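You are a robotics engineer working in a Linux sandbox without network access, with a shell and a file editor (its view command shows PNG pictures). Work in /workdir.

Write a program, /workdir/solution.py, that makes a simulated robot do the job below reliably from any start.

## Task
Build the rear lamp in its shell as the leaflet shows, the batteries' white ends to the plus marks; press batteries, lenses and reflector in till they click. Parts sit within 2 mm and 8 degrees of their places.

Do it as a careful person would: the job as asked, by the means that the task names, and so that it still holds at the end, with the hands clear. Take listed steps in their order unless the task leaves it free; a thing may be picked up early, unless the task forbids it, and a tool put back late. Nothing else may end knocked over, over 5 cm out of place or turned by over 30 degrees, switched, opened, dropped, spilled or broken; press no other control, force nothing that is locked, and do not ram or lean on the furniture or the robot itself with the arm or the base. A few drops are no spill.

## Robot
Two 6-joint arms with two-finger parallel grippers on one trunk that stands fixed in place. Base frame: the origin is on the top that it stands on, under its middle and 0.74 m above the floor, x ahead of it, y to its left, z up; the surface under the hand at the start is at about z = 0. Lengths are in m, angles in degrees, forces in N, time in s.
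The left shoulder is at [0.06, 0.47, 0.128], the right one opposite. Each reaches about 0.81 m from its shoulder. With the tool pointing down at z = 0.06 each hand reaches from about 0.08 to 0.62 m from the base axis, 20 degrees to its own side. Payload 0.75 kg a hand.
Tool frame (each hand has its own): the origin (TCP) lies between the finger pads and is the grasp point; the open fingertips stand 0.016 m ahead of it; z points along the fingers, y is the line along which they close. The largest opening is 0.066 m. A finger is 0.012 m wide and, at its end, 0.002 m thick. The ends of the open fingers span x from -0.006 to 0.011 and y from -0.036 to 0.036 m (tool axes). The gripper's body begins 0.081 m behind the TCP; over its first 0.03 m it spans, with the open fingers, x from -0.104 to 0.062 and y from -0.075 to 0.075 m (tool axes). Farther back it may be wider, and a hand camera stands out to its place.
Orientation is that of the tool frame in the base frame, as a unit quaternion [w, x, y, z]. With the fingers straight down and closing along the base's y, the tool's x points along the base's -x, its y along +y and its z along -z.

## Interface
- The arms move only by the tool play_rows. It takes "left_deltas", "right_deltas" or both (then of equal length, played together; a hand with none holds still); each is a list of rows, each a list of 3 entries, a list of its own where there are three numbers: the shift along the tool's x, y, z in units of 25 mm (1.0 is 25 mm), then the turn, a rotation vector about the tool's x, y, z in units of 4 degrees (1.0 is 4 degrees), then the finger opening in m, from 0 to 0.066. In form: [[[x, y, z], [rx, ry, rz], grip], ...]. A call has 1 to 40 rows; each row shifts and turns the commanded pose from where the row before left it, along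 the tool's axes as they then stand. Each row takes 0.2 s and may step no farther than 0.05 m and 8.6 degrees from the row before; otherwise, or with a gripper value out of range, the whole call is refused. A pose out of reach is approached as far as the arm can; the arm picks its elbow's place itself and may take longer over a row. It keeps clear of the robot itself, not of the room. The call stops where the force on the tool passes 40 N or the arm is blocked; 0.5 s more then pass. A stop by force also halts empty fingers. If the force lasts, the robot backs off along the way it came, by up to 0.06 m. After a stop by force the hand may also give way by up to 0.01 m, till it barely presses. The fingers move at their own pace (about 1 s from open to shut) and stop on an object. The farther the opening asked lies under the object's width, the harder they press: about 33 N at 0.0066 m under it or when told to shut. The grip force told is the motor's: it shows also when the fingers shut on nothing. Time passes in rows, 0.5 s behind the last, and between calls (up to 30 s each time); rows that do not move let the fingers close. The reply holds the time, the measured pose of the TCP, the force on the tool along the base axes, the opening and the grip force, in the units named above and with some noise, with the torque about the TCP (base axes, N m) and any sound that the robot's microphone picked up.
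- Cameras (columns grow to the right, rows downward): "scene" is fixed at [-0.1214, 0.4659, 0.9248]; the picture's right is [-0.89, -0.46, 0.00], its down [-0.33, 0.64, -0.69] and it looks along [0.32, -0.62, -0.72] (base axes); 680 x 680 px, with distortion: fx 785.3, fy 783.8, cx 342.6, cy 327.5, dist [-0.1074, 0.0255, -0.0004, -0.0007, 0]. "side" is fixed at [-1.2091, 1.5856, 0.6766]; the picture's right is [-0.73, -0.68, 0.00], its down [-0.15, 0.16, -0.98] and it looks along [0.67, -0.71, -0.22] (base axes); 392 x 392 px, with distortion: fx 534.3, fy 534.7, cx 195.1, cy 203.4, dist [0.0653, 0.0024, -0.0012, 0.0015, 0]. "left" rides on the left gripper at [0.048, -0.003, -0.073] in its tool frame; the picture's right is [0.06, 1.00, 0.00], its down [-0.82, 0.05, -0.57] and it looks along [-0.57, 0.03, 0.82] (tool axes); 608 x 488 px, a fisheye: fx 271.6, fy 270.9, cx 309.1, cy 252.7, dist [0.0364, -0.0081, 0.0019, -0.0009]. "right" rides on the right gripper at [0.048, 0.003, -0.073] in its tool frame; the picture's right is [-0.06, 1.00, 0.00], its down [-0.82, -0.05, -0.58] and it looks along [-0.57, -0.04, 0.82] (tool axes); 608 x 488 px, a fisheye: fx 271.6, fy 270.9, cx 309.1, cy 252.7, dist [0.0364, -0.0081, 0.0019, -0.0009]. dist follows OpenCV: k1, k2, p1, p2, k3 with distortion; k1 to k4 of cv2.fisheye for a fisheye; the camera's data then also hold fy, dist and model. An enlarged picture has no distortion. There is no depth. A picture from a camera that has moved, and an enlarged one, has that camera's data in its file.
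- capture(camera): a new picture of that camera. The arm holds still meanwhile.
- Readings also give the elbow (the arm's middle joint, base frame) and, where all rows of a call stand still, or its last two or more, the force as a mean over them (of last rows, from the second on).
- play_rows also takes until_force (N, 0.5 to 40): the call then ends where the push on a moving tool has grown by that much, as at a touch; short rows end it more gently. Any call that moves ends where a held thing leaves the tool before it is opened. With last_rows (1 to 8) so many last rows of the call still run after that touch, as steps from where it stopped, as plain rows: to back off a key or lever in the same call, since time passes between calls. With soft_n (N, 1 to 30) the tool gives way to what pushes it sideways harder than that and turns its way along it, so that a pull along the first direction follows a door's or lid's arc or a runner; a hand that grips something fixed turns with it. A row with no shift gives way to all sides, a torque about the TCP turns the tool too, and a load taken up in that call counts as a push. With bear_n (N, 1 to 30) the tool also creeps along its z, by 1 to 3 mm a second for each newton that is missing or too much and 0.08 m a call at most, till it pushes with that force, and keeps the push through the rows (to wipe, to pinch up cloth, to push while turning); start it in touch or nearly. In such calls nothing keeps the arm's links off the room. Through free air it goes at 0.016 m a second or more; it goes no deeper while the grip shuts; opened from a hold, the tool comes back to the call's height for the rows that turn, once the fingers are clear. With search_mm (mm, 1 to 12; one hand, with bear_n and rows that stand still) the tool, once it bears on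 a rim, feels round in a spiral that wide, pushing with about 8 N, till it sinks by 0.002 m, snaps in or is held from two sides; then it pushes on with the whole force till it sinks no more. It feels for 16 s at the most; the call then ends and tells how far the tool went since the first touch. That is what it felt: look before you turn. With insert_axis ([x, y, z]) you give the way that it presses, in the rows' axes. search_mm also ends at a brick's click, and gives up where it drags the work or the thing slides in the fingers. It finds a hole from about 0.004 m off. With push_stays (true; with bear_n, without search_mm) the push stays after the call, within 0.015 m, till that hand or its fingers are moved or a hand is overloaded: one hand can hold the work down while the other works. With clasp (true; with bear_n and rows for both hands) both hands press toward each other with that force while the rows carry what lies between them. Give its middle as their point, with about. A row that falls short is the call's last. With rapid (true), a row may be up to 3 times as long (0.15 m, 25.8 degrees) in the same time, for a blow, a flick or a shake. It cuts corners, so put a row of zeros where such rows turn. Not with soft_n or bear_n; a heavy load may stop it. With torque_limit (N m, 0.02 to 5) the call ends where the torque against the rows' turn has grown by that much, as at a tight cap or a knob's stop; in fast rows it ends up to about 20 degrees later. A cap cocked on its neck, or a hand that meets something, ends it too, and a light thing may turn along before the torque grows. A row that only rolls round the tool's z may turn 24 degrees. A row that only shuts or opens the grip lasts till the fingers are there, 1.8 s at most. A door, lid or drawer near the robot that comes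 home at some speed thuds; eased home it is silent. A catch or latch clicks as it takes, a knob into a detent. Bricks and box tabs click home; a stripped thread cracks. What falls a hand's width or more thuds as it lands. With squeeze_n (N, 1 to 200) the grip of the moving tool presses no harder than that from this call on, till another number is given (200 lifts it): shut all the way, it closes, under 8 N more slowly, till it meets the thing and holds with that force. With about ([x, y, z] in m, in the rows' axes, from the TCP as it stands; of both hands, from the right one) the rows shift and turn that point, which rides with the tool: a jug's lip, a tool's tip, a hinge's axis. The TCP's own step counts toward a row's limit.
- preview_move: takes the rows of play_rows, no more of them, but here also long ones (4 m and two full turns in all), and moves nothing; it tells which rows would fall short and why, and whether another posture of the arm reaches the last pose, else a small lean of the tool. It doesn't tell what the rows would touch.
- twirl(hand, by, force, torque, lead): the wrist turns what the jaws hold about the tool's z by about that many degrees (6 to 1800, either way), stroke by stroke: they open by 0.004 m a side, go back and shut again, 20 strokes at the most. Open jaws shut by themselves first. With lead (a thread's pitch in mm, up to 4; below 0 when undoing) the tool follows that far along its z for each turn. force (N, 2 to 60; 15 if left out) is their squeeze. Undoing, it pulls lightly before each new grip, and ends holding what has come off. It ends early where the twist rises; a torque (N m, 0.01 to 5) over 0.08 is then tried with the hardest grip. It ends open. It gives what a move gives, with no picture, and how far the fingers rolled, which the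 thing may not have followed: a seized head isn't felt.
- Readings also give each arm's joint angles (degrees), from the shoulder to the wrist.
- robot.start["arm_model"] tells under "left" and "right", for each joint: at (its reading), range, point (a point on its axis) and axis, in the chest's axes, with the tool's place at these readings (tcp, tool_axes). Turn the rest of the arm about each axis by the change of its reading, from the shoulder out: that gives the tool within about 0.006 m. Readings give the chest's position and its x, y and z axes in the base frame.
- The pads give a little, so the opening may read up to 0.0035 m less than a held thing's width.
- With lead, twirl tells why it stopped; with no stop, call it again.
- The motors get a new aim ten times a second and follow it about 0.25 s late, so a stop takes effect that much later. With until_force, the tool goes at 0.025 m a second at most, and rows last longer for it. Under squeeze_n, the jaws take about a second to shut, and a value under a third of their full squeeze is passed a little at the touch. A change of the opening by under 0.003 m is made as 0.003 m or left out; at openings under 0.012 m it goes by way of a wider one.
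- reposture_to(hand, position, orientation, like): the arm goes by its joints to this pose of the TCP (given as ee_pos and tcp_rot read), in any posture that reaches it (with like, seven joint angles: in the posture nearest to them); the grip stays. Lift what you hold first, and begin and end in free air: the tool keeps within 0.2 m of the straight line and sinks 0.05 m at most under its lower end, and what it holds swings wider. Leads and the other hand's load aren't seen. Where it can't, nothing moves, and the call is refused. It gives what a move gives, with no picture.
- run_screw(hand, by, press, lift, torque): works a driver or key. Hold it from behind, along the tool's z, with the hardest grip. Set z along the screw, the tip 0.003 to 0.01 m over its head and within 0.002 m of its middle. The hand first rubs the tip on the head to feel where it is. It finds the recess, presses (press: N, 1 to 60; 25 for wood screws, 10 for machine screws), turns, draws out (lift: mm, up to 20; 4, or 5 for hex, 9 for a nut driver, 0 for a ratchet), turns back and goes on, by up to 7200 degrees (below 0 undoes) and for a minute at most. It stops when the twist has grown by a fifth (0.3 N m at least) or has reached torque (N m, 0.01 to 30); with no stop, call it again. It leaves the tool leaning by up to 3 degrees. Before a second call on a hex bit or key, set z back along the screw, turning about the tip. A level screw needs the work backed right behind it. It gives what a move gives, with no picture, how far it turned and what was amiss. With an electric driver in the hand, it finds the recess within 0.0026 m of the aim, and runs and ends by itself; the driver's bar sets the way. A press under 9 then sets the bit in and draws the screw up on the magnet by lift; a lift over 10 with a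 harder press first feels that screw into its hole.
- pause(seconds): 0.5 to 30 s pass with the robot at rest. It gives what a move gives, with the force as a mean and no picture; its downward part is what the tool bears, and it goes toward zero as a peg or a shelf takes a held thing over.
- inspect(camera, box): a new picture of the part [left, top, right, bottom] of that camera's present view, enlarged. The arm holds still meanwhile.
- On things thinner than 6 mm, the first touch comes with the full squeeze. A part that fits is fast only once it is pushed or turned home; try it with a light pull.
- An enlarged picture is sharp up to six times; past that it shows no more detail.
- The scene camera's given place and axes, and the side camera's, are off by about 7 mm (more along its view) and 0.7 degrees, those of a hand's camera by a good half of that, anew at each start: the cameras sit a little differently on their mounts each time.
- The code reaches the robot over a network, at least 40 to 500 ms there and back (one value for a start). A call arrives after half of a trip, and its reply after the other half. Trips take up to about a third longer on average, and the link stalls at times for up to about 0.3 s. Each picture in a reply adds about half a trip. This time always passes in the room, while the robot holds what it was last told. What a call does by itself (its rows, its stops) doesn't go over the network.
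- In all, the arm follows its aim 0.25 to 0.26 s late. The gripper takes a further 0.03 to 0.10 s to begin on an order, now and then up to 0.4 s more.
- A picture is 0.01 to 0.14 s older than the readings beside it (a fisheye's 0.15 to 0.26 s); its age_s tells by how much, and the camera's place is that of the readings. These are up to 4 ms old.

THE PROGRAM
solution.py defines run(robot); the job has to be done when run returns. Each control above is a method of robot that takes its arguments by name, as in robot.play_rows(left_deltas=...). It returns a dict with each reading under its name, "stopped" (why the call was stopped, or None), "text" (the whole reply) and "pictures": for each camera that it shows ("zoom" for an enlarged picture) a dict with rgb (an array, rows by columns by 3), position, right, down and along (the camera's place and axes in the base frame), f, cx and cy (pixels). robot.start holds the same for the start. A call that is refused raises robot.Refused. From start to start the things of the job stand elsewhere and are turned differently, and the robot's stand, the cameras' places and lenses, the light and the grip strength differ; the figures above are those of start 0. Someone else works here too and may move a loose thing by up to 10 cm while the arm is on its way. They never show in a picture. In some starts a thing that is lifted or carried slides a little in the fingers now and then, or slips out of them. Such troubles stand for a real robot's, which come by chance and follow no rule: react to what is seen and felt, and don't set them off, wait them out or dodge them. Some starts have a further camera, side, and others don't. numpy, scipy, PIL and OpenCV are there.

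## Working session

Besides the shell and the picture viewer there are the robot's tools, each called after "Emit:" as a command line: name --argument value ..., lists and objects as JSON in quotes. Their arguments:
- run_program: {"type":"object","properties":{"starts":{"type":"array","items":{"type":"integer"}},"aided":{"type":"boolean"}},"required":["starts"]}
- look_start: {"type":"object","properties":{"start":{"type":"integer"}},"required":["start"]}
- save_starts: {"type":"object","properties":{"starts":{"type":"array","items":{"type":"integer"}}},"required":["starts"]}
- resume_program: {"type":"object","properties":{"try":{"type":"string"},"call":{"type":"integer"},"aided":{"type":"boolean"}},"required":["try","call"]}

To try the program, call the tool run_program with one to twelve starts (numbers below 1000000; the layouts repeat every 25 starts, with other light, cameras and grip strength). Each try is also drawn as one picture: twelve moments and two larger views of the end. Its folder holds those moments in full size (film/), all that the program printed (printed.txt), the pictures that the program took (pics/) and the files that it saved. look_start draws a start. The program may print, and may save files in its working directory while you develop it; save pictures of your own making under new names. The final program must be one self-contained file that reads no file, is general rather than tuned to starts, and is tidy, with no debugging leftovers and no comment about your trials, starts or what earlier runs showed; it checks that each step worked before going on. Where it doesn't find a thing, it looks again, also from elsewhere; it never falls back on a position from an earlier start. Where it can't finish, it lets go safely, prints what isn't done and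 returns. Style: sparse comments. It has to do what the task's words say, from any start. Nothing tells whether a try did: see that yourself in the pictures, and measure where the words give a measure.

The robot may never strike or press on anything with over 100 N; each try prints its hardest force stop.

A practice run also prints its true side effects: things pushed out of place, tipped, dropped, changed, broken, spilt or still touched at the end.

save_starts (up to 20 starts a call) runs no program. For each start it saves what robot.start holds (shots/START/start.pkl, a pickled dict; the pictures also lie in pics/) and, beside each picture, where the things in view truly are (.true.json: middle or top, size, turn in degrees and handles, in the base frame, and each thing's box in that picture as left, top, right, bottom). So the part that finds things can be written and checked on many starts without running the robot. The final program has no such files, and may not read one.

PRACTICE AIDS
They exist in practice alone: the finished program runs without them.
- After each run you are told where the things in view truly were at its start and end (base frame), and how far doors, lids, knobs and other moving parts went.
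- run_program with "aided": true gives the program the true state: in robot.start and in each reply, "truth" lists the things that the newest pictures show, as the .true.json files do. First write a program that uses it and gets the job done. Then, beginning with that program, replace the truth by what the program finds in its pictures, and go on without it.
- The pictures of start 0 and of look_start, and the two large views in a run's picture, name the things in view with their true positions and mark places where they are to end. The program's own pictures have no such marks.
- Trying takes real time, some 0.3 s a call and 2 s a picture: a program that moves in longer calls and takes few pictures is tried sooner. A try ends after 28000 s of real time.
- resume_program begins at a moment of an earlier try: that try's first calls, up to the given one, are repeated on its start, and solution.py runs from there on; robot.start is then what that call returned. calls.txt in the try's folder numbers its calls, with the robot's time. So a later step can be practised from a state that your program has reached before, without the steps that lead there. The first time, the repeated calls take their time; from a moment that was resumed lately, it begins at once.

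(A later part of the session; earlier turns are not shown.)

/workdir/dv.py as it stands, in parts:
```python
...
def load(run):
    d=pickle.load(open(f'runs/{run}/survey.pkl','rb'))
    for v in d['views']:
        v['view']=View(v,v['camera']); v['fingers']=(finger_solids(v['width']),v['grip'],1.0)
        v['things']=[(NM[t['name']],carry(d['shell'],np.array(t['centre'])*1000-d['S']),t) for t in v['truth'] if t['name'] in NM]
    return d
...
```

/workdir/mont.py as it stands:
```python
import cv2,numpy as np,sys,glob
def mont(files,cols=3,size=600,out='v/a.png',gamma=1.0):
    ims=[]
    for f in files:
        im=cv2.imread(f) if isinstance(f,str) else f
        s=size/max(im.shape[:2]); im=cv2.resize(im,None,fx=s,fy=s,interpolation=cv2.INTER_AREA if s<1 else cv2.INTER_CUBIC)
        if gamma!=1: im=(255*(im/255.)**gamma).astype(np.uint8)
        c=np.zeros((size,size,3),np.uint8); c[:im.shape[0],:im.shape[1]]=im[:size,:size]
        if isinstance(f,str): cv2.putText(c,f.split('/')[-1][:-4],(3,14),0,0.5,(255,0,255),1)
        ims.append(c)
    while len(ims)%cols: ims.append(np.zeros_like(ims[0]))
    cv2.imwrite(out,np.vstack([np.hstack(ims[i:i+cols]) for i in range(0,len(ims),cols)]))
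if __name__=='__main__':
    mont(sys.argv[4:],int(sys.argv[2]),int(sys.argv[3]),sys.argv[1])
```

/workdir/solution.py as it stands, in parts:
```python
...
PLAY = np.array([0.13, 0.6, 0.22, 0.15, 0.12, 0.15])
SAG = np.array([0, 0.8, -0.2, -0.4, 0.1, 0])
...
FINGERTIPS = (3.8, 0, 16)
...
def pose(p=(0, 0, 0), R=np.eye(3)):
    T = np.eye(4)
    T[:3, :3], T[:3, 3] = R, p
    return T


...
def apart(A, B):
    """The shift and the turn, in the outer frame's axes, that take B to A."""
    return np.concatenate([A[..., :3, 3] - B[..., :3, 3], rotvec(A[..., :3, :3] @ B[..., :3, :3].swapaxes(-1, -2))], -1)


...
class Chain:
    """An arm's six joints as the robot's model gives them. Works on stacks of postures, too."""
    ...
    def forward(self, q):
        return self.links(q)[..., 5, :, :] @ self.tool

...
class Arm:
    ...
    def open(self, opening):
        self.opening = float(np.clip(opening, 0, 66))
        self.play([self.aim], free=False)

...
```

```bash
cd /workdir && awk '$1>=14 && $1<=56' runs/021_start4/log.txt | grep -v "  saw" | cut -c1-170
```

```text
 19   ways [(0.24, [-0.0, 0.0, 1.0]), (0.09, [-0.0, 0.0, 1.0])]
 19 circuit board [240.64 -95.6   16.56] cost 0.78 tilt 1.41
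 20   over 0.72 [-0.11  0.2   0.38  0.67  0.97 -0.01]
 20   at [-0.13  0.09 -0.31  0.01  0.03  0.4 ] [1.1 0.2 3. ]
 20   width 10.90 30.90 [ 0.39  0.56  0.71 -0.03 -0.01  0.42]
 21   held 0.67 [-0.02 -0.    0.09 -0.31 -0.05 -0.3 ]
 21   held 0.67 [-0.02 -0.    0.09 -0.31 -0.06 -0.3 ]
 21   held 0.67 [-0.02 -0.    0.09 -0.31 -0.06 -0.3 ]
 22   shell 0.69 [ 0.02 -0.29 -0.2  -0.03  0.05 -0.  ]
 23   held 0.67 [ 0.14 -0.01 -0.19 -0.   -0.06  0.11]
 23   held 0.67 [ 0.14 -0.01 -0.19 -0.   -0.05  0.11]
 23   held 0.67 [ 0.14 -0.01 -0.19 -0.   -0.05  0.11]
 24   shell 0.70 [ 0.18 -0.17  0.43  0.34 -0.68 -0.04]
 25   held 0.70 [ 0.03 -0.01 -0.07  0.12 -0.19  0.05]
 25   held 0.70 [ 0.03 -0.01 -0.07  0.12 -0.19  0.05]
 25   held 0.70 [ 0.03 -0.01 -0.07  0.12 -0.19  0.05]
 25     low 13.17 [ 0.06  0.42 -0.23  0.94 -0.26] [-2.9 -2.8  0.9]
 25     low 10.60 [ 1.27  0.56 -0.01 -0.19 -0.18] [ 6.5  4.9 -1.9]
 25     low 7.90 [ 0.3   0.94  0.26 -0.13 -0.15] [-0.5 -1.3  1.2]
 25     low 12.16 [ 0.08 -0.06 -0.01 -0.1  -0.11] [ 1.9  0.8 -3.8]
 25     low 11.41 [ 0.48  1.38  0.42 -0.29  0.03] [-2.  -0.9  0.9]
 25     low 10.28 [-0.07  0.83  0.29 -0.14  0.03] [1.  1.2 2.4]
 25     low 7.67 [ 0.4   0.96  0.27 -0.14  0.03] [-0.4 -0.5  2.1]
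 25     low 12.99 [ 0.29 -0.23  0.09 -0.25  0.03] [ 3.1  2.5 -2.6]
 25     low 13.30 [ 0.31  1.17  0.39 -0.3   0.1 ] [-3.  -2.5  0.9]
 25     low 11.29 [ 0.94  0.6   0.25 -0.11  0.02] [-3.8 -3.1 -0.2]
 25     low 9.30 [ 1.45 -0.56 -0.09 -0.25 -0.02] [0.2 0.5 2.5]
 25     low 7.61 [ 0.98  0.45 -0.01 -0.37  0.14] [1.  0.4 2.9]
 25     low 11.28 [ 0.43  0.34  0.17  0.   -0.28] [ 0.7  1.1 -5.5]
 25     low 11.09 [ 0.88  0.6   0.25 -0.17 -0.25] [1.4 1.4 2.2]
 25     low 8.17 [-0.59 -1.64 -0.41  0.04  0.11] [-1.8 -1.6  2.2]
 25     low 13.03 [-0.8   0.42  0.11  0.18 -0.02] [ 1.3  0.8 -3.8]
 25     low 13.20 [ 0.82  1.57  0.43 -0.3  -0.07] [1.5 1.5 2.1]
 25     low 10.96 [-0.71 -0.07  0.05  0.1  -0.07] [1.9 0.8 2.3]
 25     low 8.43 [-0.9  -1.17 -0.5   0.13 -0.08] [-1.  -1.7  2.8]
 25     low 5.63 [ 0.32 -0.09 -0.22  0.17  0.02] [-1.4 -1.4  3.2]
 25     low 4.69 [ 1.48  0.95  0.12 -0.23  0.01] [0.2 0.2 4.3]
 25     low 2.40 [ 0.24 -0.12  0.09 -0.23  0.09] [ 0.5 -0.5  3.2]
 25     low 1.10 [ 0.12 -0.3   0.12 -0.25  0.05] [-0.1  0.4  2.7]
 26   held 0.63 [ 0.01 -0.04 -0.02  0.19 -0.02  0.15]
 26   held 0.63 [ 0.02 -0.04 -0.02  0.19 -0.02  0.15]
 26   held 0.63 [ 0.02 -0.04 -0.02  0.19 -0.02  0.15]
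 26   engaged [0.18 0.05 0.2 ] [ 0.09 -0.29  1.12]
 26     low 1.10 [0. 0. 0. 0. 0.] [-0.1  0.4  2.7]
 26     low -0.27 [ 0.27  0.01 -0.01 -0.   -0.01] [ 0.4 -0.7  6.4]
 27   shell 0.74 [ 0.11 -0.47 -0.1   0.11  0.2  -0.08]
 27   fitted 0.66 [-0.09 -0.34 -0.   -0.12 -1.74  0.01]
 27   fitted 0.66 [-0.02 -0.35 -0.04 -0.14 -2.48  0.  ]
 28   ways [(0.25, [-0.0, -0.0, 1.0])]
 28 mirror cup [137.68 -51.65   6.29] cost 0.18 tilt 4.77
 29   over 0.75 [ 0.06  0.06 -0.4   0.01  0.1   0.  ]
 29   at [-1.06 -2.59 -2.75 -0.49  0.13  0.19] [0.6 0.8 4.5]
 29   at [-0.35 -0.85  0.74 -0.06  0.01 -0.16] [-1.4 -2.   1. ]
 29   width 13.70 31.10 [-0.25 -0.44  1.05 -0.03  0.02 -0.16]
 30   held 0.72 [ 0.24 -0.01 -0.25  0.07  0.07  0.01]
 30   held 0.72 [ 0.26 -0.   -0.28  0.07  0.09  0.01]
 30   held 0.72 [ 0.26 -0.   -0.28  0.07  0.09  0.01]
 31   shell 0.55 [ 0.08 -0.13  0.2   0.25  0.08 -0.11]
 32   held 0.79 [ 0.11 -0.03 -0.17  0.16  0.16  0.01]
 32   held 0.79 [ 0.12 -0.03 -0.18  0.16  0.17  0.01]
 32   held 0.79 [ 0.12 -0.03 -0.18  0.16  0.17  0.01]
 33   shell 0.57 [-0.02 -0.27  0.25  0.13 -0.18 -0.11]
 34   held 0.79 [ 0.06  0.04 -0.07 -0.2   0.07 -0.01]
 34   held 0.79 [ 0.06  0.04 -0.07 -0.2   0.07 -0.01]
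 34   held 0.79 [ 0.06  0.04 -0.07 -0.2   0.07 -0.01]
 34     low 15.63 [ 1.2  -0.19 -0.    0.09 -0.15] [-0.1  0.1  2.7]
 34     low 13.43 [ 1.26  0.02 -0.1   0.17  0.2 ] [-0.2  0.   3.7]
 34     low 11.42 [ 0.43 -0.63 -0.01  0.11  0.24] [0.5 0.6 3.1]
 34     low 9.00 [-0.58  0.43 -0.    0.19  0.37] [1.1 1.6 3.4]
 34     low 7.15 [ 0.21  0.54 -0.06 -0.48 -0.12] [0.4 0.5 3.3]
 34     low 7.15 [ 0.21  0.54 -0.06 -0.48 -0.12] [0.4 0.5 3.3]
 34     low 3.30 [-0.07 -0.46 -0.13  0.17 -0.01] [-2.2 -1.9  1.7]
 34     low 0.19 [ 0.09 -0.5  -0.16  0.22  0.12] [-0.4 -0.6  3.1]
 35   held 0.70 [ 0.02  0.   -0.11 -0.03 -0.35 -0.  ]
 35   held 0.70 [ 0.02  0.   -0.12 -0.03 -0.36 -0.  ]
 35   held 0.70 [ 0.02  0.   -0.12 -0.03 -0.36 -0.  ]
 35   engaged [0.14 0.05 0.2 ] [ 0.13 -0.51  0.3 ]
 35     low 0.19 [0. 0. 0. 0. 0.] [-0.4 -0.6  3.1]
 36   shell 0.72 [-0.6   0.42 -0.01 -0.28 -0.1  -0.06]
 37   fitted 0.78 [ 0.33  0.8   0.08  0.61 -0.33 -0.  ]
 37   fitted 0.78 [ 0.35  0.81  0.06  0.67 -0.38 -0.  ]
 38   ways [(0.25, [-0.0, -0.0, 1.0])]
 38 mirror cup [145.07 -99.87   6.03] cost 0.00 tilt 0.33
 39   over 0.75 [-0.18  0.31  0.08  0.08  0.16  0.  ]
 39   at [-0.31  0.98  0.65 -0.04  0.12  0.06] [0.1 0.1 3.7]
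 39   width 13.70 31.50 [0.03 2.04 2.23 0.41 0.03 0.11]
 40   held 0.69 [ 0.35 -0.02  0.19 -0.13  0.33  0.  ]
 40   held 0.69 [ 0.36 -0.02  0.18 -0.13  0.34  0.  ]
 40   held 0.69 [ 0.36 -0.02  0.18 -0.13  0.35  0.  ]
 41   shell 0.74 [ 0.05  0.3  -0.11 -0.48 -1.01 -0.14]
 42   held 0.74 [-0.21  0.    0.26 -0.25 -0.21  0.  ]
 42   held 0.74 [-0.23  0.    0.29 -0.25 -0.24  0.  ]
 42   held 0.74 [-0.24  0.    0.29 -0.25 -0.24  0.  ]
 43   shell 0.73 [ 0.12  0.51 -0.08 -0.48 -1.11 -0.04]
 44   held 0.74 [ 0.27  0.06 -0.32 -0.11  0.29 -0.01]
 44   held 0.74 [ 0.29  0.06 -0.36 -0.1   0.31 -0.01]
 44   held 0.74 [ 0.29  0.06 -0.37 -0.1   0.31 -0.01]
 44     low 14.86 [-0.88  0.36  0.23  0.53 -0.  ] [-3.5 -2.1 -0.1]
 44     low 13.41 [-0.65  1.27  0.14 -0.01 -0.  ] [1.6 0.8 2.4]
 44     low 11.69 [-1.17  0.29  0.08  0.04 -0.01] [0.7 1.2 2.3]
 44     low 9.60 [-0.38 -0.3   0.07 -0.01 -0.03] [ 0.3 -0.5  3.1]
 44     low 6.30 [-0.98 -0.38 -0.13  0.25 -0.02] [-1.7 -2.2  1.7]
 44     low 12.51 [ 0.36 -0.91 -0.21  0.01 -0.29] [ 2.   1.2 -3. ]
 44     low 11.71 [-0.07  1.04  0.32 -0.15  0.08] [2.1 2.3 2.1]
 44     low 10.62 [-0.18  1.05  0.28 -0.11  0.09] [-1.3 -0.6  2.3]
 44     low 8.50 [ 0.01  1.09  0.27 -0.15  0.17] [-0.1  0.1  3.2]
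 44     low 12.60 [ 0.44 -0.2  -0.14  0.02  0.14] [-0.4  0.4 -4.5]
 44     low 12.12 [ 0.84  0.74  0.38 -0.11  0.01] [-1.5 -1.   1.1]
 44     low 11.09 [-0.58  0.86  0.27 -0.04 -0.  ] [2.3 0.9 3.3]
 44     low 9.42 [-0.32  1.37  0.34 -0.09  0.02] [-0.6  0.3  3.8]
 44     low 7.94 [ 0.33 -0.03 -0.12 -0.21  0.18] [ 0.2 -1.4  2.7]
 44     low 7.94 [ 0.33 -0.03 -0.12 -0.21  0.18] [ 0.2 -1.4  2.7]
 44     low 5.31 [ 0.24  1.24  0.11 -0.06 -0.07] [0.  0.2 2.5]
 44     low 2.69 [-0.28 -0.06  0.02  0.04 -0.25] [0.5 0.3 3.1]
 44     low 0.52 [-0.13  0.03 -0.05  0.1  -0.25] [-1.7 -0.5  3. ]
 45   held 0.66 [-0.08 -0.   -0.    0.06 -0.35  0.  ]
 45   held 0.66 [-0.09 -0.    0.    0.06 -0.37  0.  ]
 45   held 0.66 [-0.09 -0.    0.    0.06 -0.37  0.  ]
 45   engaged [0.11 0.13 0.11] [-0.08  0.    0.52]
 45     low 0.52 [0. 0. 0. 0. 0.] [-1.7 -0.5  3. ]
 45     low 0.19 [ 0.11  0.02  0.01 -0.01 -0.  ] [-0.2 -0.3  5. ]
 46   shell 0.69 [ 0.22 -0.04 -0.08 -0.07  0.14  0.23]
 47   fitted 0.57 [-4.11  0.71  1.18  1.31  5.   -0.  ]
 47   fitted 0.74 [-4.76  0.69  3.4   0.08 -0.43  0.11]
 48   shell 0.65 [ 0.25  0.4   0.3  -0.21  0.39  0.22]
 49   fitted 0.27 [-3.13  2.13 -0.57 -0.22  1.18 -0.02]
 49   fitted 0.30 [ -6.1   -2.45   4.   -14.41   7.09   0.  ]
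 50   shell 0.68 [ 0.26 -0.1  -0.04  0.02 -0.04  0.14]
 51   fitted 0.22 [-2.72 -1.   -0.03 -0.43 -0.22  0.  ]
 51   fitted 0.33 [-4.66  3.8   4.09 14.45 -0.   -0.44]
 51 TROUBLE the mirror cup did not seat
 52   ways [(-0.37, [-0.1, 0.1, 1.0])]
 53   ways [(-0.33, [0.0, -0.1, 1.0])]
```

```bash
cd /workdir && awk '$1>=122 && $1<=156' runs/021_start9/log.txt | cut -c1-260
```

```text
122   ways [(0.6, [-0.0, -1.0, -0.0]), (0.36, [0.0, 1.0, -0.2])]
122 side lens [ 401.2  -355.17    6.22] cost 5.02 tilt 45.96
123   over 0.75 [-0.12 -0.78  0.07 -1.05 -0.55  0.1 ]
123   at [-1.57  1.16  0.16  0.48  0.23  0.11] [ 2.3 -1.1  3.3]
123   at [-0.87  0.12 -0.    0.06  0.13 -0.02] [ 0.4 -0.2  3.4]
123   width 38.50 29.00 [-0.75 -0.15  0.01 -0.1   0.31 -0.12]
124   held 0.88 [-0.23 -0.    0.72 -0.15 -0.32  0.18]
124   held 0.88 [-0.24 -0.    0.75 -0.14 -0.33  0.18]
124   held 0.88 [-0.24 -0.    0.75 -0.14 -0.33  0.18]
125   shell 0.52 [ 0.92  0.72 -0.17 -0.13  0.53 -0.24]
126   held 0.83 [ 0.27  0.01  2.01  0.04  1.91 -0.14]
126   held 0.83 [ 0.22  0.01  2.13  0.05  1.9  -0.13]
126   held 0.83 [ 0.21  0.01  2.14  0.05  1.9  -0.13]
127   shell 0.50 [ 1.02  0.15 -0.13  0.15  1.12 -0.04]
127   shell 0.56 [ 1.05 -0.58 -1.94 -0.87  0.66 -0.43]
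128   held 0.51 [-2.16  0.1  -0.8  -0.26 -6.45  0.5 ]
128   held 0.68 [ 5.73  0.09  0.22 -0.43 33.21  0.34]
128   held 0.47 [ 3.63  0.08  0.17 -0.47 22.76  0.44]
128     low 18.81 [ -3.7    1.82 -31.85   0.09   0.58] [-6.9  5.5  7.3]
128     low 22.58 [ 0.73 -1.19 -4.67  0.99 -0.34] [-3.5 10.4 11. ]
128     low 23.34 [ 2.7  -2.69 -0.33  0.32 -1.12] [-2.  10.   9.7]
128     low 23.46 [ 2.66 -2.75  0.07  0.07 -0.95] [-3.7  7.5  7.1]
128     low 17.68 [ 2.81  3.52  1.11 -0.79  0.23] [-2.   8.2 18.6]
128     low 17.58 [ 2.7   3.55  0.74 -0.88  0.26] [-2.4  8.4 14.1]
128     low 17.63 [ 2.58  3.56  0.42 -0.64  0.44] [ 3.  15.7 12.5]
128     low 19.09 [ 2.02  0.47 -0.03 -0.21  0.57] [ 7.4 17.9  9.8]
128     low 16.80 [ 2.31  1.28  0.82 -0.48  0.01] [ 4.2 14.3 23.6]
128     low 16.62 [ 2.1   1.39  0.79 -0.5  -0.02] [-1.   8.2 20. ]
128     low 16.39 [ 1.79  1.44  0.3  -0.23 -0.12] [ 3.  11.8 20.7]
128     low 16.71 [ 1.49  1.18  0.19 -0.17 -0.15] [ 9.8 19.6 13.4]
128     low 13.53 [ 1.18  2.34  0.59 -0.37 -0.06] [ 6.4 18.6 20.7]
128     low 13.14 [ 0.2   2.32  0.48 -0.25  0.12] [ 7.5 18.7 21.2]
128     low 13.17 [-0.38  2.18  0.35 -0.26  0.23] [ 7.3 19.  19.4]
128     low 12.89 [-1.42  0.89 -0.17 -0.01  0.55] [ 4.1 19.  18.3]
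128     low 13.57 [-2.5   0.19 -0.29  0.18  0.2 ] [ 2.3 16.5 15. ]
128     low 13.68 [-2.59  0.11 -0.32  0.18  0.14] [-0.4 12.9 15.1]
128     low 13.76 [-2.49  0.1  -0.3   0.17 -0.  ] [-2.4 10.4 12.7]
128     low 13.66 [-1.92  0.21  0.05  0.29 -0.2 ] [ 0.2 16.1 17.4]
129   shell 0.63 [ 0.2   0.97 -0.86  0.59 -0.39 -0.35]
130   held 0.19 [-1.62 -0.16 -1.38  0.31  4.32 -0.18]
130   held 0.44 [ 3.44 -0.05 -6.87  0.44 21.43 -0.01]
130   held 0.43 [ 3.76 -0.17 -7.62  0.44 20.84 -0.02]
130     low 15.02 [ -1.18  -4.01 -23.06   1.11  -0.07] [-2.8 11.3 15.6]
130     low 16.72 [-1.15 -5.1  -4.48  1.2   0.08] [-0.2 10.9 20.7]
130     low 16.25 [-0.25 -4.33 -0.76  0.29 -0.83] [-1.6 10.  18.4]
130     low 14.27 [ 0.2  -2.61 -0.25  0.22 -0.93] [-5.6  3.2 20. ]
130     low 10.18 [ 1.02 -0.04 -0.12  0.09 -0.24] [ 4.6 16.1 10.1]
130     low 10.43 [ 0.51 -0.17  0.05 -0.01  0.26] [ 5.7 16.2 10.6]
130     low 10.47 [ 0.4  -0.18  0.07 -0.04  0.21] [ 2.6 13.9  9.8]
130     low 10.46 [ 0.41 -0.25  0.08 -0.03 -0.08] [ 4.3 15.3 10.4]
130     low 10.46 [ 0.41 -0.25  0.08 -0.03 -0.08] [ 4.3 15.3 10.4]
130     low 10.58 [ 0.23 -0.36  0.   -0.03 -0.08] [ 1.5 12.2  7.8]
130     low 10.68 [ 0.17 -0.37 -0.04 -0.08 -0.08] [ 2.1 12.8  9.2]
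130     low 10.68 [ 0.07 -0.38 -0.07 -0.07 -0.04] [ 2.7 13.2  9.9]
131   shell 0.74 [ 0.69  0.28 -0.06 -0.45 -0.28 -0.03]
132   held 0.25 [-0.89 -0.12 -2.56 -0.01  1.32 -0.26]
132   held 0.33 [  0.84  -0.13 -11.08   0.23  10.74  -0.13]
132   held 0.32 [  1.59  -0.12 -13.18   0.05  10.18  -0.15]
132 TROUBLE the side lens is not to be seen in the fingers
132    REPLY ['stopped in row 23 (right hand): the force on the tool passed its limit at 58 N (the readings are from after the stop); the commanded pose is now the measured one'] stopped in row 23 (right hand): the force on the tool passed its limit at 58 N (t
132    REPLY ['stopped in row 4 (right hand): the force on the tool passed its limit at 46 N (the readings are from after the stop); the commanded pose is now the measured one'] stopped in row 4 (right hand): the force on the tool passed its limit at 46 N (the
134   saw side lens [ 410.75 -411.13    3.86] 0.62
135   ways [(0.29, [0.9, -0.5, 0.0]), (0.21, [-0.9, 0.5, -0.1]), (-0.13, [-0.1, -0.0, 1.0])]
136   ways [(0.58, [0.9, -0.5, 0.0]), (0.31, [-0.9, 0.5, -0.0])]
136 side lens [ 410.08 -412.55    6.2 ] cost inf tilt 90.70
136   restage 0.01 4.81 [[246.0, -203.0, 5.0], [333.0, -362.0, 5.0], [408.0, -79.0, 5.0]]
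137   over 0.76 [-0.18  0.17 -0.16  0.54  0.71  0.06]
137   at [0.5  0.66 0.03 0.04 0.14 0.18] [ 1.1 -0.5  3.2]
137   width 38.50 29.10 [ 1.38  0.72  0.52  0.11 -0.17  0.18]
138   held 0.75 [-0.66 -0.02  0.2  -0.02 -0.14  0.44]
138   held 0.75 [-0.68 -0.02  0.22 -0.02 -0.18  0.44]
138   held 0.75 [-0.68 -0.02  0.22 -0.03 -0.18  0.44]
139   held 0.74 [-0.02 -0.    0.   -0.08  0.19 -0.05]
139   held 0.74 [-0.01 -0.   -0.   -0.08  0.2  -0.05]
139   held 0.74 [-0.01 -0.   -0.   -0.08  0.2  -0.05]
139     low 12.65 [ 0.44 -0.64 -0.2  -0.15  0.03] [-0.2 -0.1  3.7]
139     low 10.65 [ 0.59 -0.37 -0.24 -0.05  0.06] [ 0.3 -0.2  2.5]
139     low 8.43 [ 0.94 -0.52  0.2   0.15  0.17] [ 0.  -0.3  3.7]
139     low 6.12 [ 0.83 -0.92  0.07 -0.27 -0.39] [1.6 0.6 2.7]
139     low 4.07 [ 0.06 -0.65 -0.07  0.01 -0.11] [-1.8 -1.5  2.7]
139     low 2.56 [ 0.7   0.06 -0.01 -0.15  0.26] [1.2 0.4 3.3]
139     low 0.56 [-0.09  0.65 -0.   -0.17  0.4 ] [1.1 0.7 2.7]
139     low -1.23 [ 0.28  0.19  0.04 -0.08 -0.2 ] [0.7 0.7 6.8]
140   ways [(0.3, [0.3, -0.9, 0.0]), (0.11, [-0.3, 0.9, -0.1]), (-0.28, [-0.1, -0.0, -1.0])]
140 side lens [ 333.3  -361.72    6.34] cost 4.78 tilt 44.32
141   over 0.77 [ 0.1  -0.51  0.3   0.72  0.29 -0.09]
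141   at [-0.85  0.29 -0.73  0.08  0.28 -0.14] [ 2.2 -0.9  3.2]
141   width 38.50 29.10 [-0.88  0.37  0.12  0.02 -0.12  0.38]
142   held 0.88 [ 0.12  0.03  0.36  0.05 -0.35 -0.02]
142   held 0.88 [ 0.11  0.03  0.36  0.05 -0.36 -0.02]
142   held 0.88 [ 0.11  0.03  0.36  0.05 -0.36 -0.02]
143   shell 0.56 [ 0.95  0.72  0.15  0.19  0.43 -0.27]
144   held 0.79 [ 1.66  0.03  1.95 -0.    4.92  0.09]
144   held 0.79 [1.64 0.03 1.99 0.   4.93 0.09]
144   held 0.79 [1.64 0.03 1.99 0.   4.93 0.09]
145   shell 0.48 [ 1.22  0.41 -0.04  0.03  1.14 -0.09]
145   shell 0.62 [ 1.13 -0.02 -1.21 -0.42  0.55 -0.31]
146   held 0.48 [-0.98  0.09  0.08 -0.27  0.86  0.69]
146   held 0.47 [ 5.33  0.08  0.47 -0.73 31.84  0.42]
146   held 0.78 [ 6.24  0.05  0.31 -0.59 36.43  0.61]
146     low 16.58 [ -3.92   1.07 -35.52   0.3    0.21] [-7.   6.6 10.4]
146     low 17.55 [ 0.41  3.08 -4.38  0.35  0.5 ] [-1.4 12.1  8.6]
146     low 19.01 [ 2.37  1.43 -0.11 -0.19  0.37] [-0.3 12.1  6.1]
146     low 19.13 [ 2.51  1.27  0.41 -0.38  0.09] [ 0.  12.7  5.4]
146     low 19.06 [ 2.59  1.36  0.72 -0.49 -0.02] [-2.5  9.5  9.6]
146     low 19.29 [ 2.53  1.16  0.49 -0.24 -0.09] [-5.3  4.2  5.3]
146     low 19.19 [ 2.52  1.15  0.49 -0.24 -0.21] [-3.7  5.4  7.9]
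146     low 17.36 [ 2.82  3.14  0.88 -0.7  -0.63] [-3.1  6.4 17. ]
146     low 17.28 [ 2.58  3.22  0.82 -0.73 -0.47] [-2.9  9.2 13.9]
146     low 17.34 [ 2.25  2.69  0.6  -0.66  0.02] [ 2.2 13.1 13. ]
146     low 18.25 [ 1.48 -0.7  -0.21 -0.19  0.64] [ 1.6 12.1 15.1]
146     low 15.39 [ 2.24  1.69  0.73 -0.5   0.21] [ 1.2 12.  22.2]
146     low 15.30 [ 2.14  1.78  0.73 -0.49  0.22] [-1.3  7.4 16.3]
146     low 15.19 [ 1.79  1.7   0.51 -0.22  0.01] [ 0.3  9.  15.4]
146     low 16.10 [ 1.36 -0.65 -0.08 -0.15 -0.15] [ 5.3 14.4 10.9]
146     low 13.83 [ 1.48  0.98  0.44 -0.38 -0.46] [ 1.2 10.2 22.5]
146     low 13.84 [ 1.38  1.01  0.41 -0.4  -0.37] [-1.1  6.6 18.6]
146     low 13.85 [ 1.28  1.06  0.32 -0.3  -0.31] [ 1.4  8.7 16. ]
146     low 13.84 [ 1.19  1.05  0.29 -0.25 -0.26] [ 2.7 10.8 17.3]
146     low 13.78 [ 1.01  0.5   0.13 -0.15  0.18] [ 5.4 13.8 17.5]
146     low 13.79 [ 1.03  0.5   0.1  -0.19  0.26] [ 7.5 17.6 18.1]
146     low 13.90 [ 1.06  0.4   0.06 -0.22  0.29] [ 9.6 19.  20.3]
146     low 13.85 [ 0.76 -0.69 -0.2  -0.08  0.34] [ 7.8 16.  17.6]
147   shell 0.74 [ 0.23  0.5  -0.52  0.17  0.01 -0.19]
148   held 0.24 [ 2.12  0.08  0.84 -0.5   2.95  1.06]
148   held 0.38 [ 2.44 -0.09 -7.46 -0.08 18.96  1.15]
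148   held 0.38 [ 2.55 -0.03 -7.75  0.1  18.74  1.26]
148     low 17.32 [  2.26  -3.44 -19.75   0.28  -0.74] [ 7.3 14.8  9.5]
148     low 20.73 [ 2.23 -6.51 -3.78  0.84  0.72] [ 4.4  9.6 17.8]
148     low 21.26 [ 2.59 -7.11 -0.62  0.42 -1.06] [ 1.4  5.8 18. ]
148     low 20.17 [ 3.12 -5.33 -0.24  0.22 -1.5 ] [-3.8 -1.9 19.4]
148     low 13.67 [ 1.32  1.3   0.32 -0.29  0.14] [10.5 12.4  9.4]
148     low 13.80 [ 0.26  1.03  0.11 -0.22  0.21] [ 8.3 12.2  8.2]
148     low 13.70 [-0.44  0.8   0.05 -0.17  0.31] [ 9.1 14.7  8.4]
148     low 13.89 [-1.36  0.86  0.01 -0.02  0.24] [ 7.  13.2  9.4]
148     low 13.56 [-2.49  0.79 -0.1   0.23  0.24] [ 1.3  9.4 14.7]
148     low 13.18 [-2.62  1.31 -0.07  0.22  0.2 ] [ 0.5 10.  16. ]
148     low 12.88 [-2.82  1.62 -0.1   0.24  0.18] [-0.9  9.5 16.8]
148     low 12.11 [-2.34  2.08  0.02  0.11 -0.1 ] [ 0.7 12.5 16.3]
148     low 12.57 [-2.7   1.62 -0.01  0.37  0.06] [ 0.6 13.1  7. ]
148     low 12.18 [-2.27  1.76 -0.    0.25  0.01] [-4.7 11.7 16.5]
148     low 11.08 [-2.19  1.95 -0.06  0.27  0.02] [-3.  13.2 15.1]
148     low 11.12 [-1.76  2.    0.25 -0.11 -0.21] [ 2.4 18.5 10.5]
148     low 11.13 [-1.64  1.91  0.26 -0.19 -0.01] [-4.6 13.7 13. ]
148     low 12.80 [-1.66  0.52 -0.2   0.36  0.24] [ 3.1 20.1  5.9]
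148     low 12.60 [-0.71  0.45  0.14 -0.1  -0.26] [-4.7 14.5 17.3]
148     low 12.50 [-0.4   0.47  0.2  -0.18 -0.08] [-6.9 14.4 14.7]
148     low 12.37 [-0.17  0.65  0.02  0.08  0.26] [-6.8 13.5 13.6]
148     low 12.87 [0.24 0.37 0.09 0.07 0.06] [ 1.3 21.4  7.1]
149   shell 0.74 [ 1.15 -0.07  1.06 -1.    0.15 -0.02]
150   held 0.22 [ 1.05 -0.15 -0.08  0.16 -1.36 -0.17]
150   held 0.29 [ 1.66  0.12 -8.38 -0.02 14.85 -0.11]
150   held 0.28 [ 1.71  0.14 -8.47  0.08 14.71 -0.04]
150 TROUBLE the side lens is not to be seen in the fingers
150    REPLY ['stopped in row 23 (right hand): the force on the tool passed its limit at 55 N (the readings are from after the stop); the commanded pose is now the measured one'] stopped in row 23 (right hand): the force on the tool passed its limit at 55 N (t
150    REPLY ['stopped in row 3 (right hand): the force on the tool passed its limit at 61 N (the readings are from after the stop); the commanded pose is now the measured one'] stopped in row 3 (right hand): the force on the tool passed its limit at 61 N (the
152   saw side lens [ 354.59 -425.74    7.15] 0.58
153   ways [(0.35, [0.5, 0.8, 0.1]), (0.24, [-0.5, -0.8, -0.2]), (-0.11, [-0.4, -0.5, -0.7])]
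153 side lens [ 355.38 -426.09    5.08] cost 4.77 tilt 36.79
154   over 0.75 [0.35 0.47 0.67 0.93 0.47 0.12]
154   at [-1.02  0.02 -1.77 -0.17  0.24  0.28] [0.5 0.9 3.2]
154   at [-0.14  0.14  0.05  0.03  0.21 -0.11] [1.4 0.  3.1]
154   width 38.50 28.80 [ 0.07  0.25  0.45  0.07  0.12 -0.1 ]
155   held 0.82 [ 0.07  0.01  0.51 -0.08 -0.47  0.31]
155   held 0.82 [ 0.06  0.01  0.52 -0.08 -0.47  0.31]
155   held 0.82 [ 0.06  0.01  0.53 -0.08 -0.47  0.31]
156   shell 0.61 [ 0.64  0.47  0.38  0.69  0.15 -0.16]
```

```bash
cd /workdir && python3 mont.py v/a.png 3 500 runs/021_start9/o12{4,5,6,7,8,9}.jpg && python3 mont.py v/b.png 3 500 runs/021_start4/o0{27,36,43,45,46,48}.jpg
```

```text
(no output)
```

View /workdir/v/a.png

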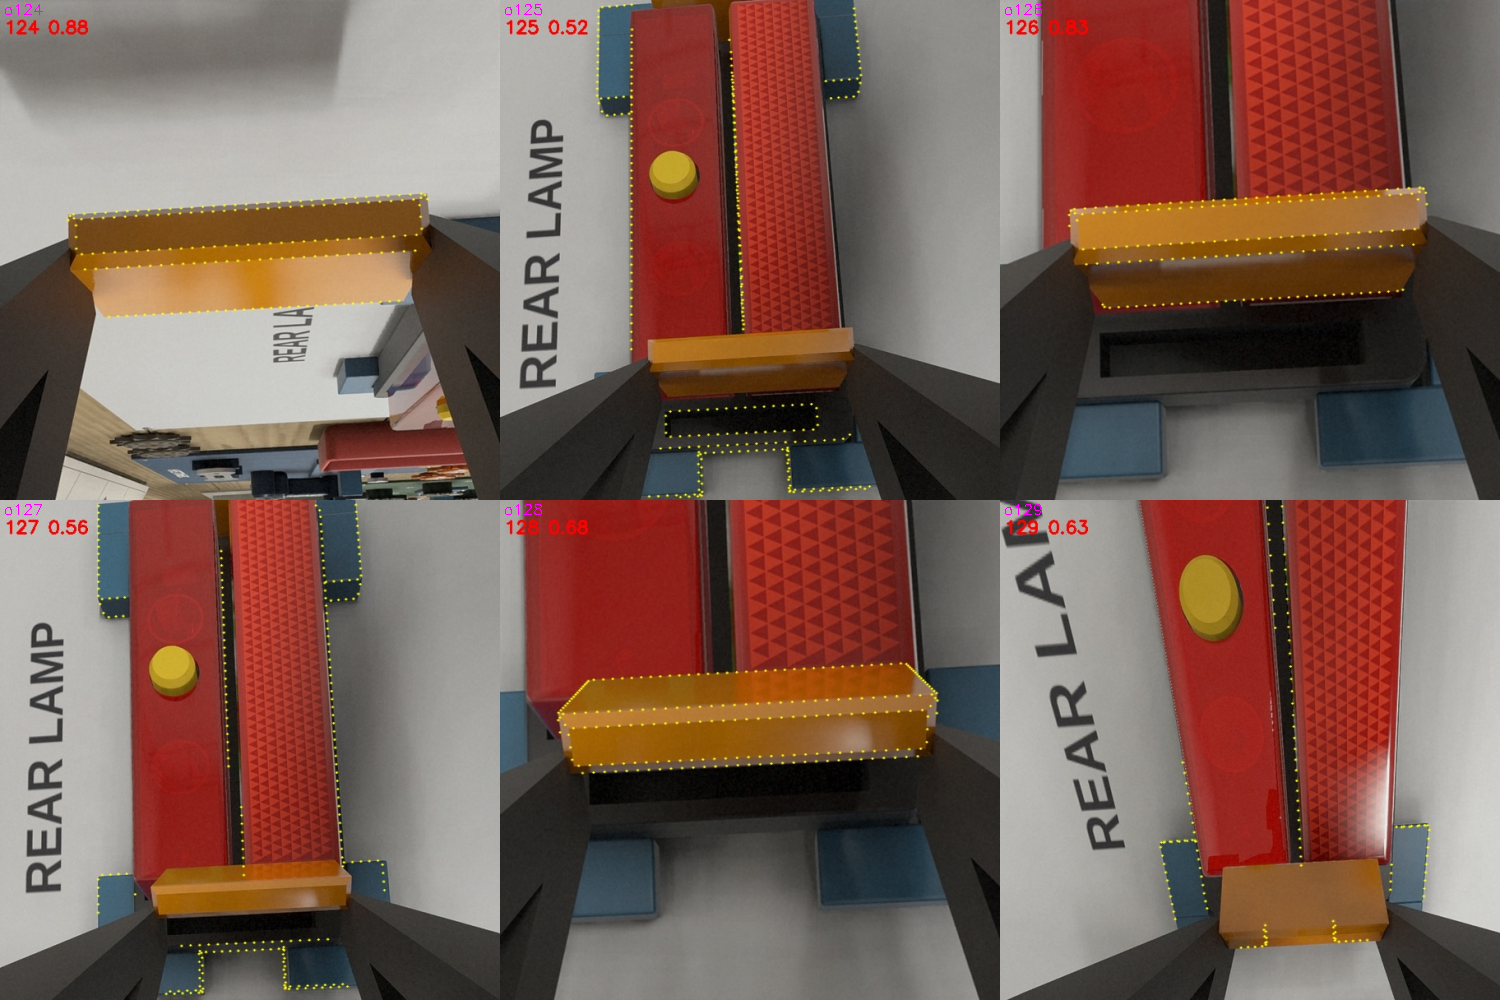

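View /workdir/v/b.png

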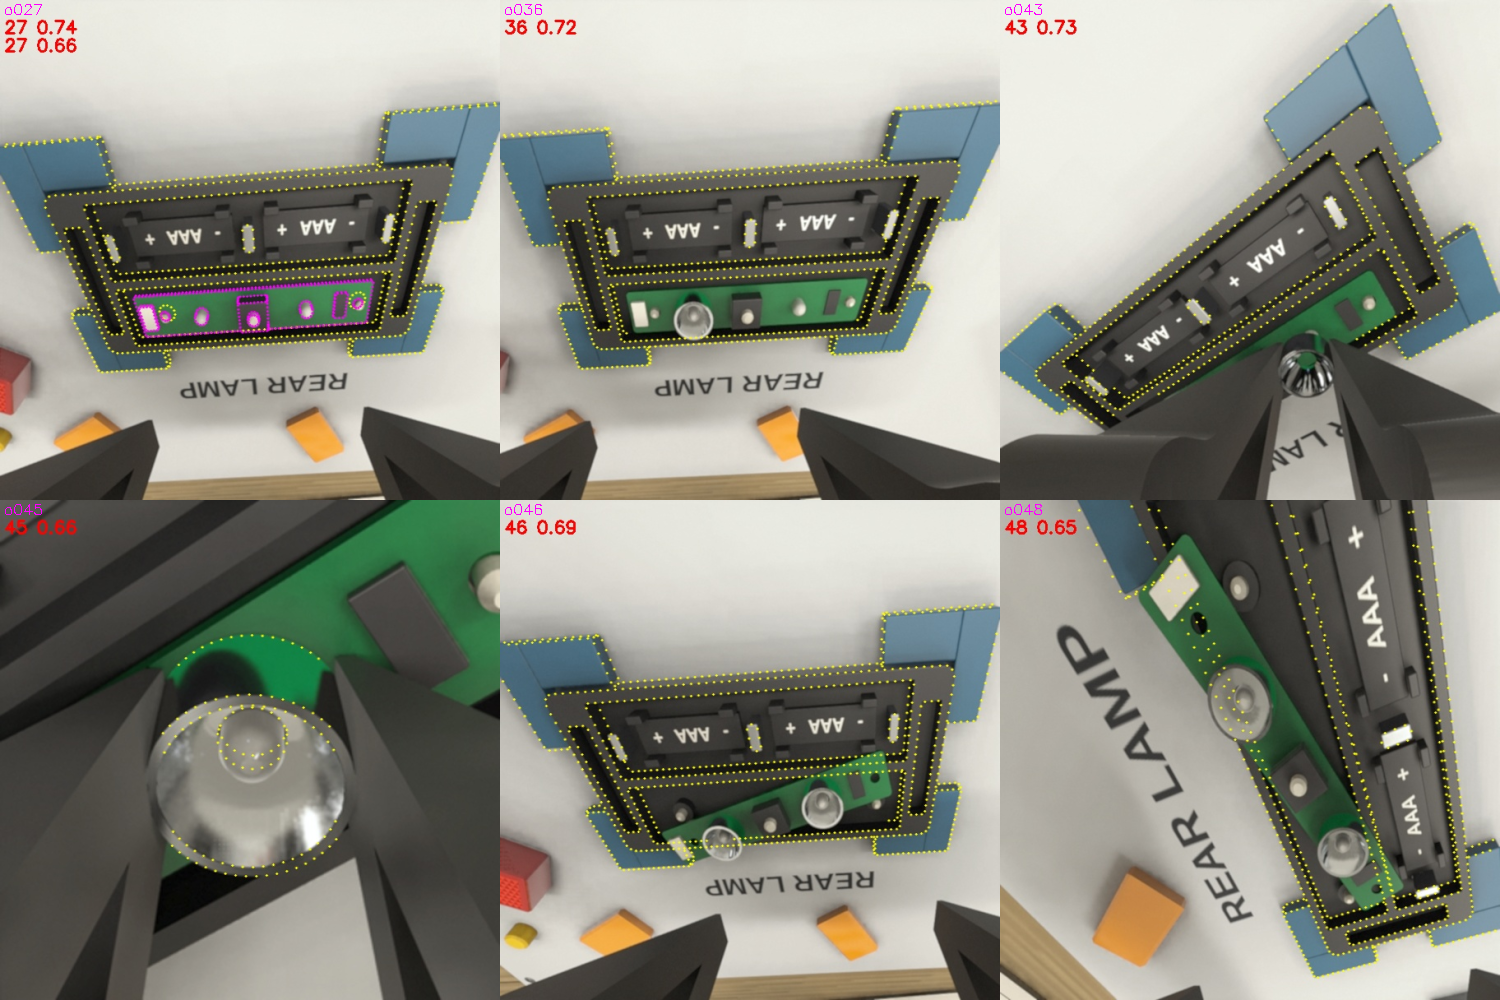

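```bash
cd /workdir && ls runs/021_start4 | grep -v "^o" | head; grep -n "inspect" runs/021_start4/calls.txt | sed -n '42,50p'; cat u29.py
```

```text
calls.txt
film
film.png
held021.pkl
held023.pkl
held025.pkl
held026.pkl
kin.npy
log.txt
pics
132:132 265.5 s inspect
134:134 268.2 s inspect
135:135 268.8 s inspect
154:154 302.2 s inspect
161:161 314.5 s inspect
162:162 315.1 s inspect
164:164 319.4 s inspect
165:165 319.9 s inspect
167:167 326.6 s inspect
import numpy as np,sys,re,pickle
from solution import *
for run in sys.argv[1:]:
    K=np.load(f'runs/{run}/kin.npy'); s=int(run.split('start')[1]); ch=Chain(pickle.load(open(f'shots/{s}/start.pkl','rb')),'right')
    P=ch.forward(K[:,:6])[:,:3,3]; A=ch.forward(K[:,6:12]+SAG)[:,:3,3]; F=K[:,12:15]
    print(run)
    i=0
    while i<len(K)-4:
        if F[i,2]>15 and F[i+1,2]<10 and F[i+2,2]<10:
            print(' ',i,' | '.join(f'z{P[j,2]-P[i,2]:5.1f} xy{norm(P[j,:2]-P[i,:2]):4.1f} aim{A[j,2]-P[j,2]:5.1f} F{F[j].round().astype(int)}' for j in range(i,i+4))); i+=3
        i+=1
```

```bash
cd /workdir && sed -n '150,170p' runs/021_start4/calls.txt; cat > u30.py <<'E'
import numpy as np,sys,re,pickle
from solution import *
run=sys.argv[1]
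K=np.load(f'runs/{run}/kin.npy'); s=int(run.split('start')[1]); ch=Chain(pickle.load(open(f'shots/{s}/start.pkl','rb')),'right')
P=ch.forward(K[:,:6])[:,:3,3]; A=ch.forward(K[:,6:12]+SAG)[:,:3,3]; F=K[:,12:15]
for i in range(int(sys.argv[2]),int(sys.argv[3])): print(i,P[i],A[i]-P[i],F[i],K[i,-1], K[i,:6].round(1))
E
grep -c play_rows runs/021_start4/calls.txt; awk '$1<=160' runs/021_start4/calls.txt | grep -c play_rows
```

```text
150 296.4 s play_rows
151 298.3 s play_rows
152 300.1 s play_rows
153 301.9 s play_rows
154 302.2 s inspect
155 304.1 s play_rows
156 306.0 s play_rows
157 307.4 s play_rows
158 309.6 s play_rows
159 311.4 s play_rows
160 314.1 s play_rows
161 314.5 s inspect
162 315.1 s inspect
163 319.0 s play_rows
164 319.4 s inspect
165 319.9 s inspect
166 326.3 s play_rows
167 326.6 s inspect
168 327.2 s inspect
169 329.3 s play_rows
170 330.8 s play_rows
428
115
```

```bash
cd /workdir && python3 u30.py 021_start4 106 116; ls runs/021_start4/film; ls runs/021_start4/pics | sed -n '40,50p'
```

```text
106 [ 345.67 -191.62   36.  ] [-0.98 -3.85 -7.12] [0.  0.2 2.5] 0.0 [ 43.9  17.9 104.2   0.9  59.1  76.3]
107 [ 345.2  -192.9    33.38] [-0.44 -3.19 -6.63] [0.5 0.3 3.1] 0.0 [ 43.8  18.  104.6   0.9  58.7  76.4]
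108 [ 345.39 -192.81   31.22] [-0.33 -3.01 -6.6 ] [-1.7 -0.5  3. ] 0.0 [ 43.8  18.3 104.6   0.9  58.5  76.4]
109 [ 345.5  -192.8    30.89] [-0.45 -3.04 -7.56] [-0.2 -0.3  5. ] 0.0 [ 43.8  18.4 104.6   0.9  58.4  76.4]
110 [ 345.3  -192.47   31.  ] [ 0.2  -0.32 -0.11] [-1.2  0.8 -0.3] 0.0 [ 43.8  18.4 104.6   1.1  58.4  76.4]
111 [ 346.2  -193.49   30.99] [-0.7  0.7 -0.1] [ 0.6 -0.8 -0.9] 0.0 [ 43.7  18.4 104.6   0.8  58.4  76.7]
112 [ 345.8  -192.58   37.9 ] [0.61 1.54 5.25] [ 0.2  0.2 -5.3] 1.0 [ 43.8  17.8 104.    0.9  59.7  76.7]
113 [ 345.41 -192.49   53.6 ] [ 2.38 -0.35  5.58] [ 1.7 -0.2 -5.1] 1.0 [ 43.8  16.3 102.8   1.   62.4  76.7]
114 [ 348.7  -192.7    93.19] [ 0.81 -1.41  1.91] [ 4.9  6.  -0.6] 1.0 [ 48.5   7.5 108.2 -11.3  56.   56.4]
115 [ 345.6  -182.59   97.61] [ 0.45 -2.46  0.15] [4.4 5.2 1.1] 1.0 [ 39.6   6.2 109.6  14.3  52.8 -40.6]
00_0s.png
01_65s.png
02_119s.png
03_213s.png
04_337s.png
05_549s.png
06_813s.png
07_1018s.png
08_1265s.png
09_1655s.png
10_2038s.png
11_2454s.png
042_zoom.png
045_zoom.json
045_zoom.png
048_zoom.json
048_zoom.png
051_zoom.json
051_zoom.png
053_zoom.json
053_zoom.png
062_zoom.json
062_zoom.png
```

```bash
cd /workdir && cat > u31.py <<'E'
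import numpy as np,sys,re,pickle,glob
from solution import *
rows=[]
for run in sorted(glob.glob('runs/021_*')+glob.glob('runs/019_*')):
    K=np.load(f'{run}/kin.npy')
    for i in range(2,len(K)):
        if K[i,-1]==0 and K[i,14]<5 and K[i-1,14]<5 and abs(K[i,12:14]).max()<5:
            rows.append(np.r_[K[i,:6]-K[i-1,:6], K[i,6:12]-K[i-1,6:12], K[i-1,6:12]+SAG-K[i-1,:6], K[i,6:12]+SAG-K[i,:6], K[i-1,:6]-K[i-2,:6]])
R=np.array(rows); print(len(R))
dq,da,s0,s1,pq=[R[:,6*k:6*k+6] for k in range(5)]
for j in range(6):
    print('joint',j+1,'PLAY',PLAY[j])
    # drive = lag if the joint had not moved
    drive=s0[:,j]+da[:,j]
    m=abs(da[:,j])>0.01
    for sg in (1,-1):
        out=[]
        edges=np.array([0,.5,.8,1,1.2,1.5,2,2.5,3,4,6,12])*PLAY[j]
        for a,b in zip(edges,edges[1:]):
            k=m&(sg*drive>a)&(sg*drive<=b)&(sg*da[:,j]>0)
            if k.sum()>6: out.append(f'{(a+b)/2:.2f}:{np.median(sg*dq[k,j]):.2f}±{np.std(sg*(dq[k,j]-drive[k])):.2f}({k.sum()})')
        print('  ',sg,' '.join(out))
    k=~m; print('   still: std',dq[k,j].std().round(3),k.sum())
E
python3 u31.py
```

```text
1280
joint 1 PLAY 0.13
   1 0.14:0.03±0.07(36) 0.18:0.02±0.09(59) 0.23:0.03±0.07(102) 0.29:0.06±0.10(71) 0.36:0.06±0.12(42) 0.46:0.14±0.13(39) 0.65:0.17±0.08(8)
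   -1 0.14:0.02±0.08(36) 0.18:0.02±0.09(63) 0.23:0.07±0.09(76) 0.29:0.12±0.10(54) 0.36:0.08±0.11(17) 0.46:0.21±0.16(21) 0.65:0.16±0.18(11)
   still: std 0.071 555
joint 2 PLAY 0.6
   1 0.54:0.12±0.11(79) 0.66:0.14±0.14(236) 0.81:0.21±0.14(320) 1.05:0.30±0.16(293) 1.35:0.38±0.15(38)
   -1 
   still: std 0.059 242
joint 3 PLAY 0.22
   1 0.24:0.08±0.15(55) 0.30:0.07±0.14(113) 0.39:0.07±0.12(164) 0.49:0.13±0.16(155) 0.60:0.14±0.16(94) 0.77:0.23±0.19(148) 1.10:0.34±0.22(61)
   -1 0.24:-0.03±0.12(17) 0.30:-0.01±0.09(10) 0.39:0.02±0.07(22)
   still: std 0.067 334
joint 4 PLAY 0.15
   1 0.20:0.12±0.15(36) 0.26:0.18±0.17(61) 0.34:0.16±0.18(66) 0.41:0.29±0.17(39) 0.52:0.38±0.17(68) 0.75:0.49±0.24(32) 1.35:0.99±0.25(9)
   -1 0.20:0.01±0.13(36) 0.26:0.03±0.12(61) 0.34:0.06±0.16(57) 0.41:0.07±0.23(47) 0.52:0.12±0.24(58) 0.75:0.49±0.23(44) 1.35:0.75±0.21(12)
   still: std 0.119 559
joint 5 PLAY 0.12
   1 0.16:0.15±0.15(7)
   -1 0.16:0.16±0.17(13) 0.21:0.24±0.18(45) 0.27:0.20±0.14(80) 0.33:0.23±0.17(77) 0.42:0.33±0.19(181) 0.60:0.40±0.21(254) 1.08:0.53±0.24(230)
   still: std 0.118 283
joint 6 PLAY 0.15
   1 0.26:0.04±0.18(44) 0.34:0.10±0.18(46) 0.41:0.10±0.22(51) 0.52:0.27±0.23(68) 0.75:0.38±0.24(69) 1.35:0.75±0.21(18)
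   -1 0.26:0.10±0.19(32) 0.34:0.19±0.18(42) 0.41:0.21±0.23(31) 0.52:0.40±0.26(57) 0.75:0.41±0.29(65) 1.35:0.84±0.37(34)
   still: std 0.181 617
```

```bash
cd /workdir && cat > u32.py <<'E'
import numpy as np,sys,re,pickle,glob
from solution import *
out=[]; rows=[]
for run in sorted(glob.glob('runs/021_*')+glob.glob('runs/019_*')):
    K=np.load(f'{run}/kin.npy'); s=int(run.split('start')[1]); ch=Chain(pickle.load(open(f'shots/{s}/start.pkl','rb')),'right')
    G=ch.forward(K[:,:6])@pose(FINGERTIPS); A=ch.forward(K[:,6:12]+SAG)@pose(FINGERTIPS)
    for i in range(2,len(K)):
        if abs(K[i,6:12]-K[i-1,6:12]).max()<1e-6 and K[i-1,-1]==0: out.append(np.r_[apart(G[i],G[i-1]),K[i,:6]-K[i-1,:6]])
out=np.array(out); print(len(out)); print(np.percentile(abs(out),[25,50,75,90,100],axis=0).round(2))
E
python3 u32.py; cat x5.py | head -60; ls -la x*.py
```

```text
167
[[0.04 0.08 0.02 0.02 0.02 0.01 0.01 0.   0.01 0.01 0.01 0.  ]
 [0.18 0.15 0.1  0.05 0.04 0.03 0.01 0.01 0.02 0.03 0.03 0.02]
 [0.44 0.36 0.19 0.11 0.1  0.07 0.04 0.02 0.04 0.12 0.09 0.12]
 [0.92 0.83 0.31 0.2  0.16 0.2  0.15 0.04 0.06 0.21 0.17 0.3 ]
 [2.27 1.68 3.86 0.34 0.49 0.82 0.33 0.33 0.43 0.7  0.54 1.11]]

def run(robot):
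    import pickle, re
    arm = Arm(robot); body = arm.body
    rng = np.random.default_rng(1); out = []
    base = arm.chain.points[0]
    print(arm.chain.points, arm.chain.limits)
    while len(out) < 500:
        az = rng.uniform(0, 80); z = rng.uniform(0, 110)
        d = turn(Z, az) @ X
        yaw = rng.uniform(-180, 180) if rng.random() < 0.5 else az + rng.choice([0, 180]) + rng.normal() * 20
        lean = turn(np.cross(Z, d), rng.uniform(-15, 52)) @ turn(d, rng.normal() * 10)
        R = lean @ hand_down(yaw)
        G = np.array([pose(base * (1, 1, 0) + d * r + z * Z, R) for r in np.arange(250, 60, -6.0)])
        q, room = body.reach(G)
        ok = np.cumprod(room > 0).astype(bool)
        if ok.sum() < 5 or body.grip(q[ok])[:, 2, 3].min() < -1: continue
        q, G = q[ok], G[ok]
        tools = arm.chain.forward(np.r_[np.linspace(arm.q, q[0], 7), q[1:]])
        try:
            t = robot.preview_move(right_deltas=rows_along(tools, 30))['text']
        except robot.Refused as e:
            print('refused', e); continue
        out.append((q, G, t))
    pickle.dump((out, robot.start['arm_model'], robot.start['chest position']), open('prev.pkl', 'wb'))
-rw-r--r-- 1 agent agent 2842 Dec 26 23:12 x1.py
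-rw-r--r-- 1 agent agent 1142 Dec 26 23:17 x2.py
-rw-r--r-- 1 agent agent  955 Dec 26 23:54 x3.py
-rw-r--r-- 1 agent agent 1351 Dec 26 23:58 x4.py
-rw-r--r-- 1 agent agent 1202 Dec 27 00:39 x5.py
```

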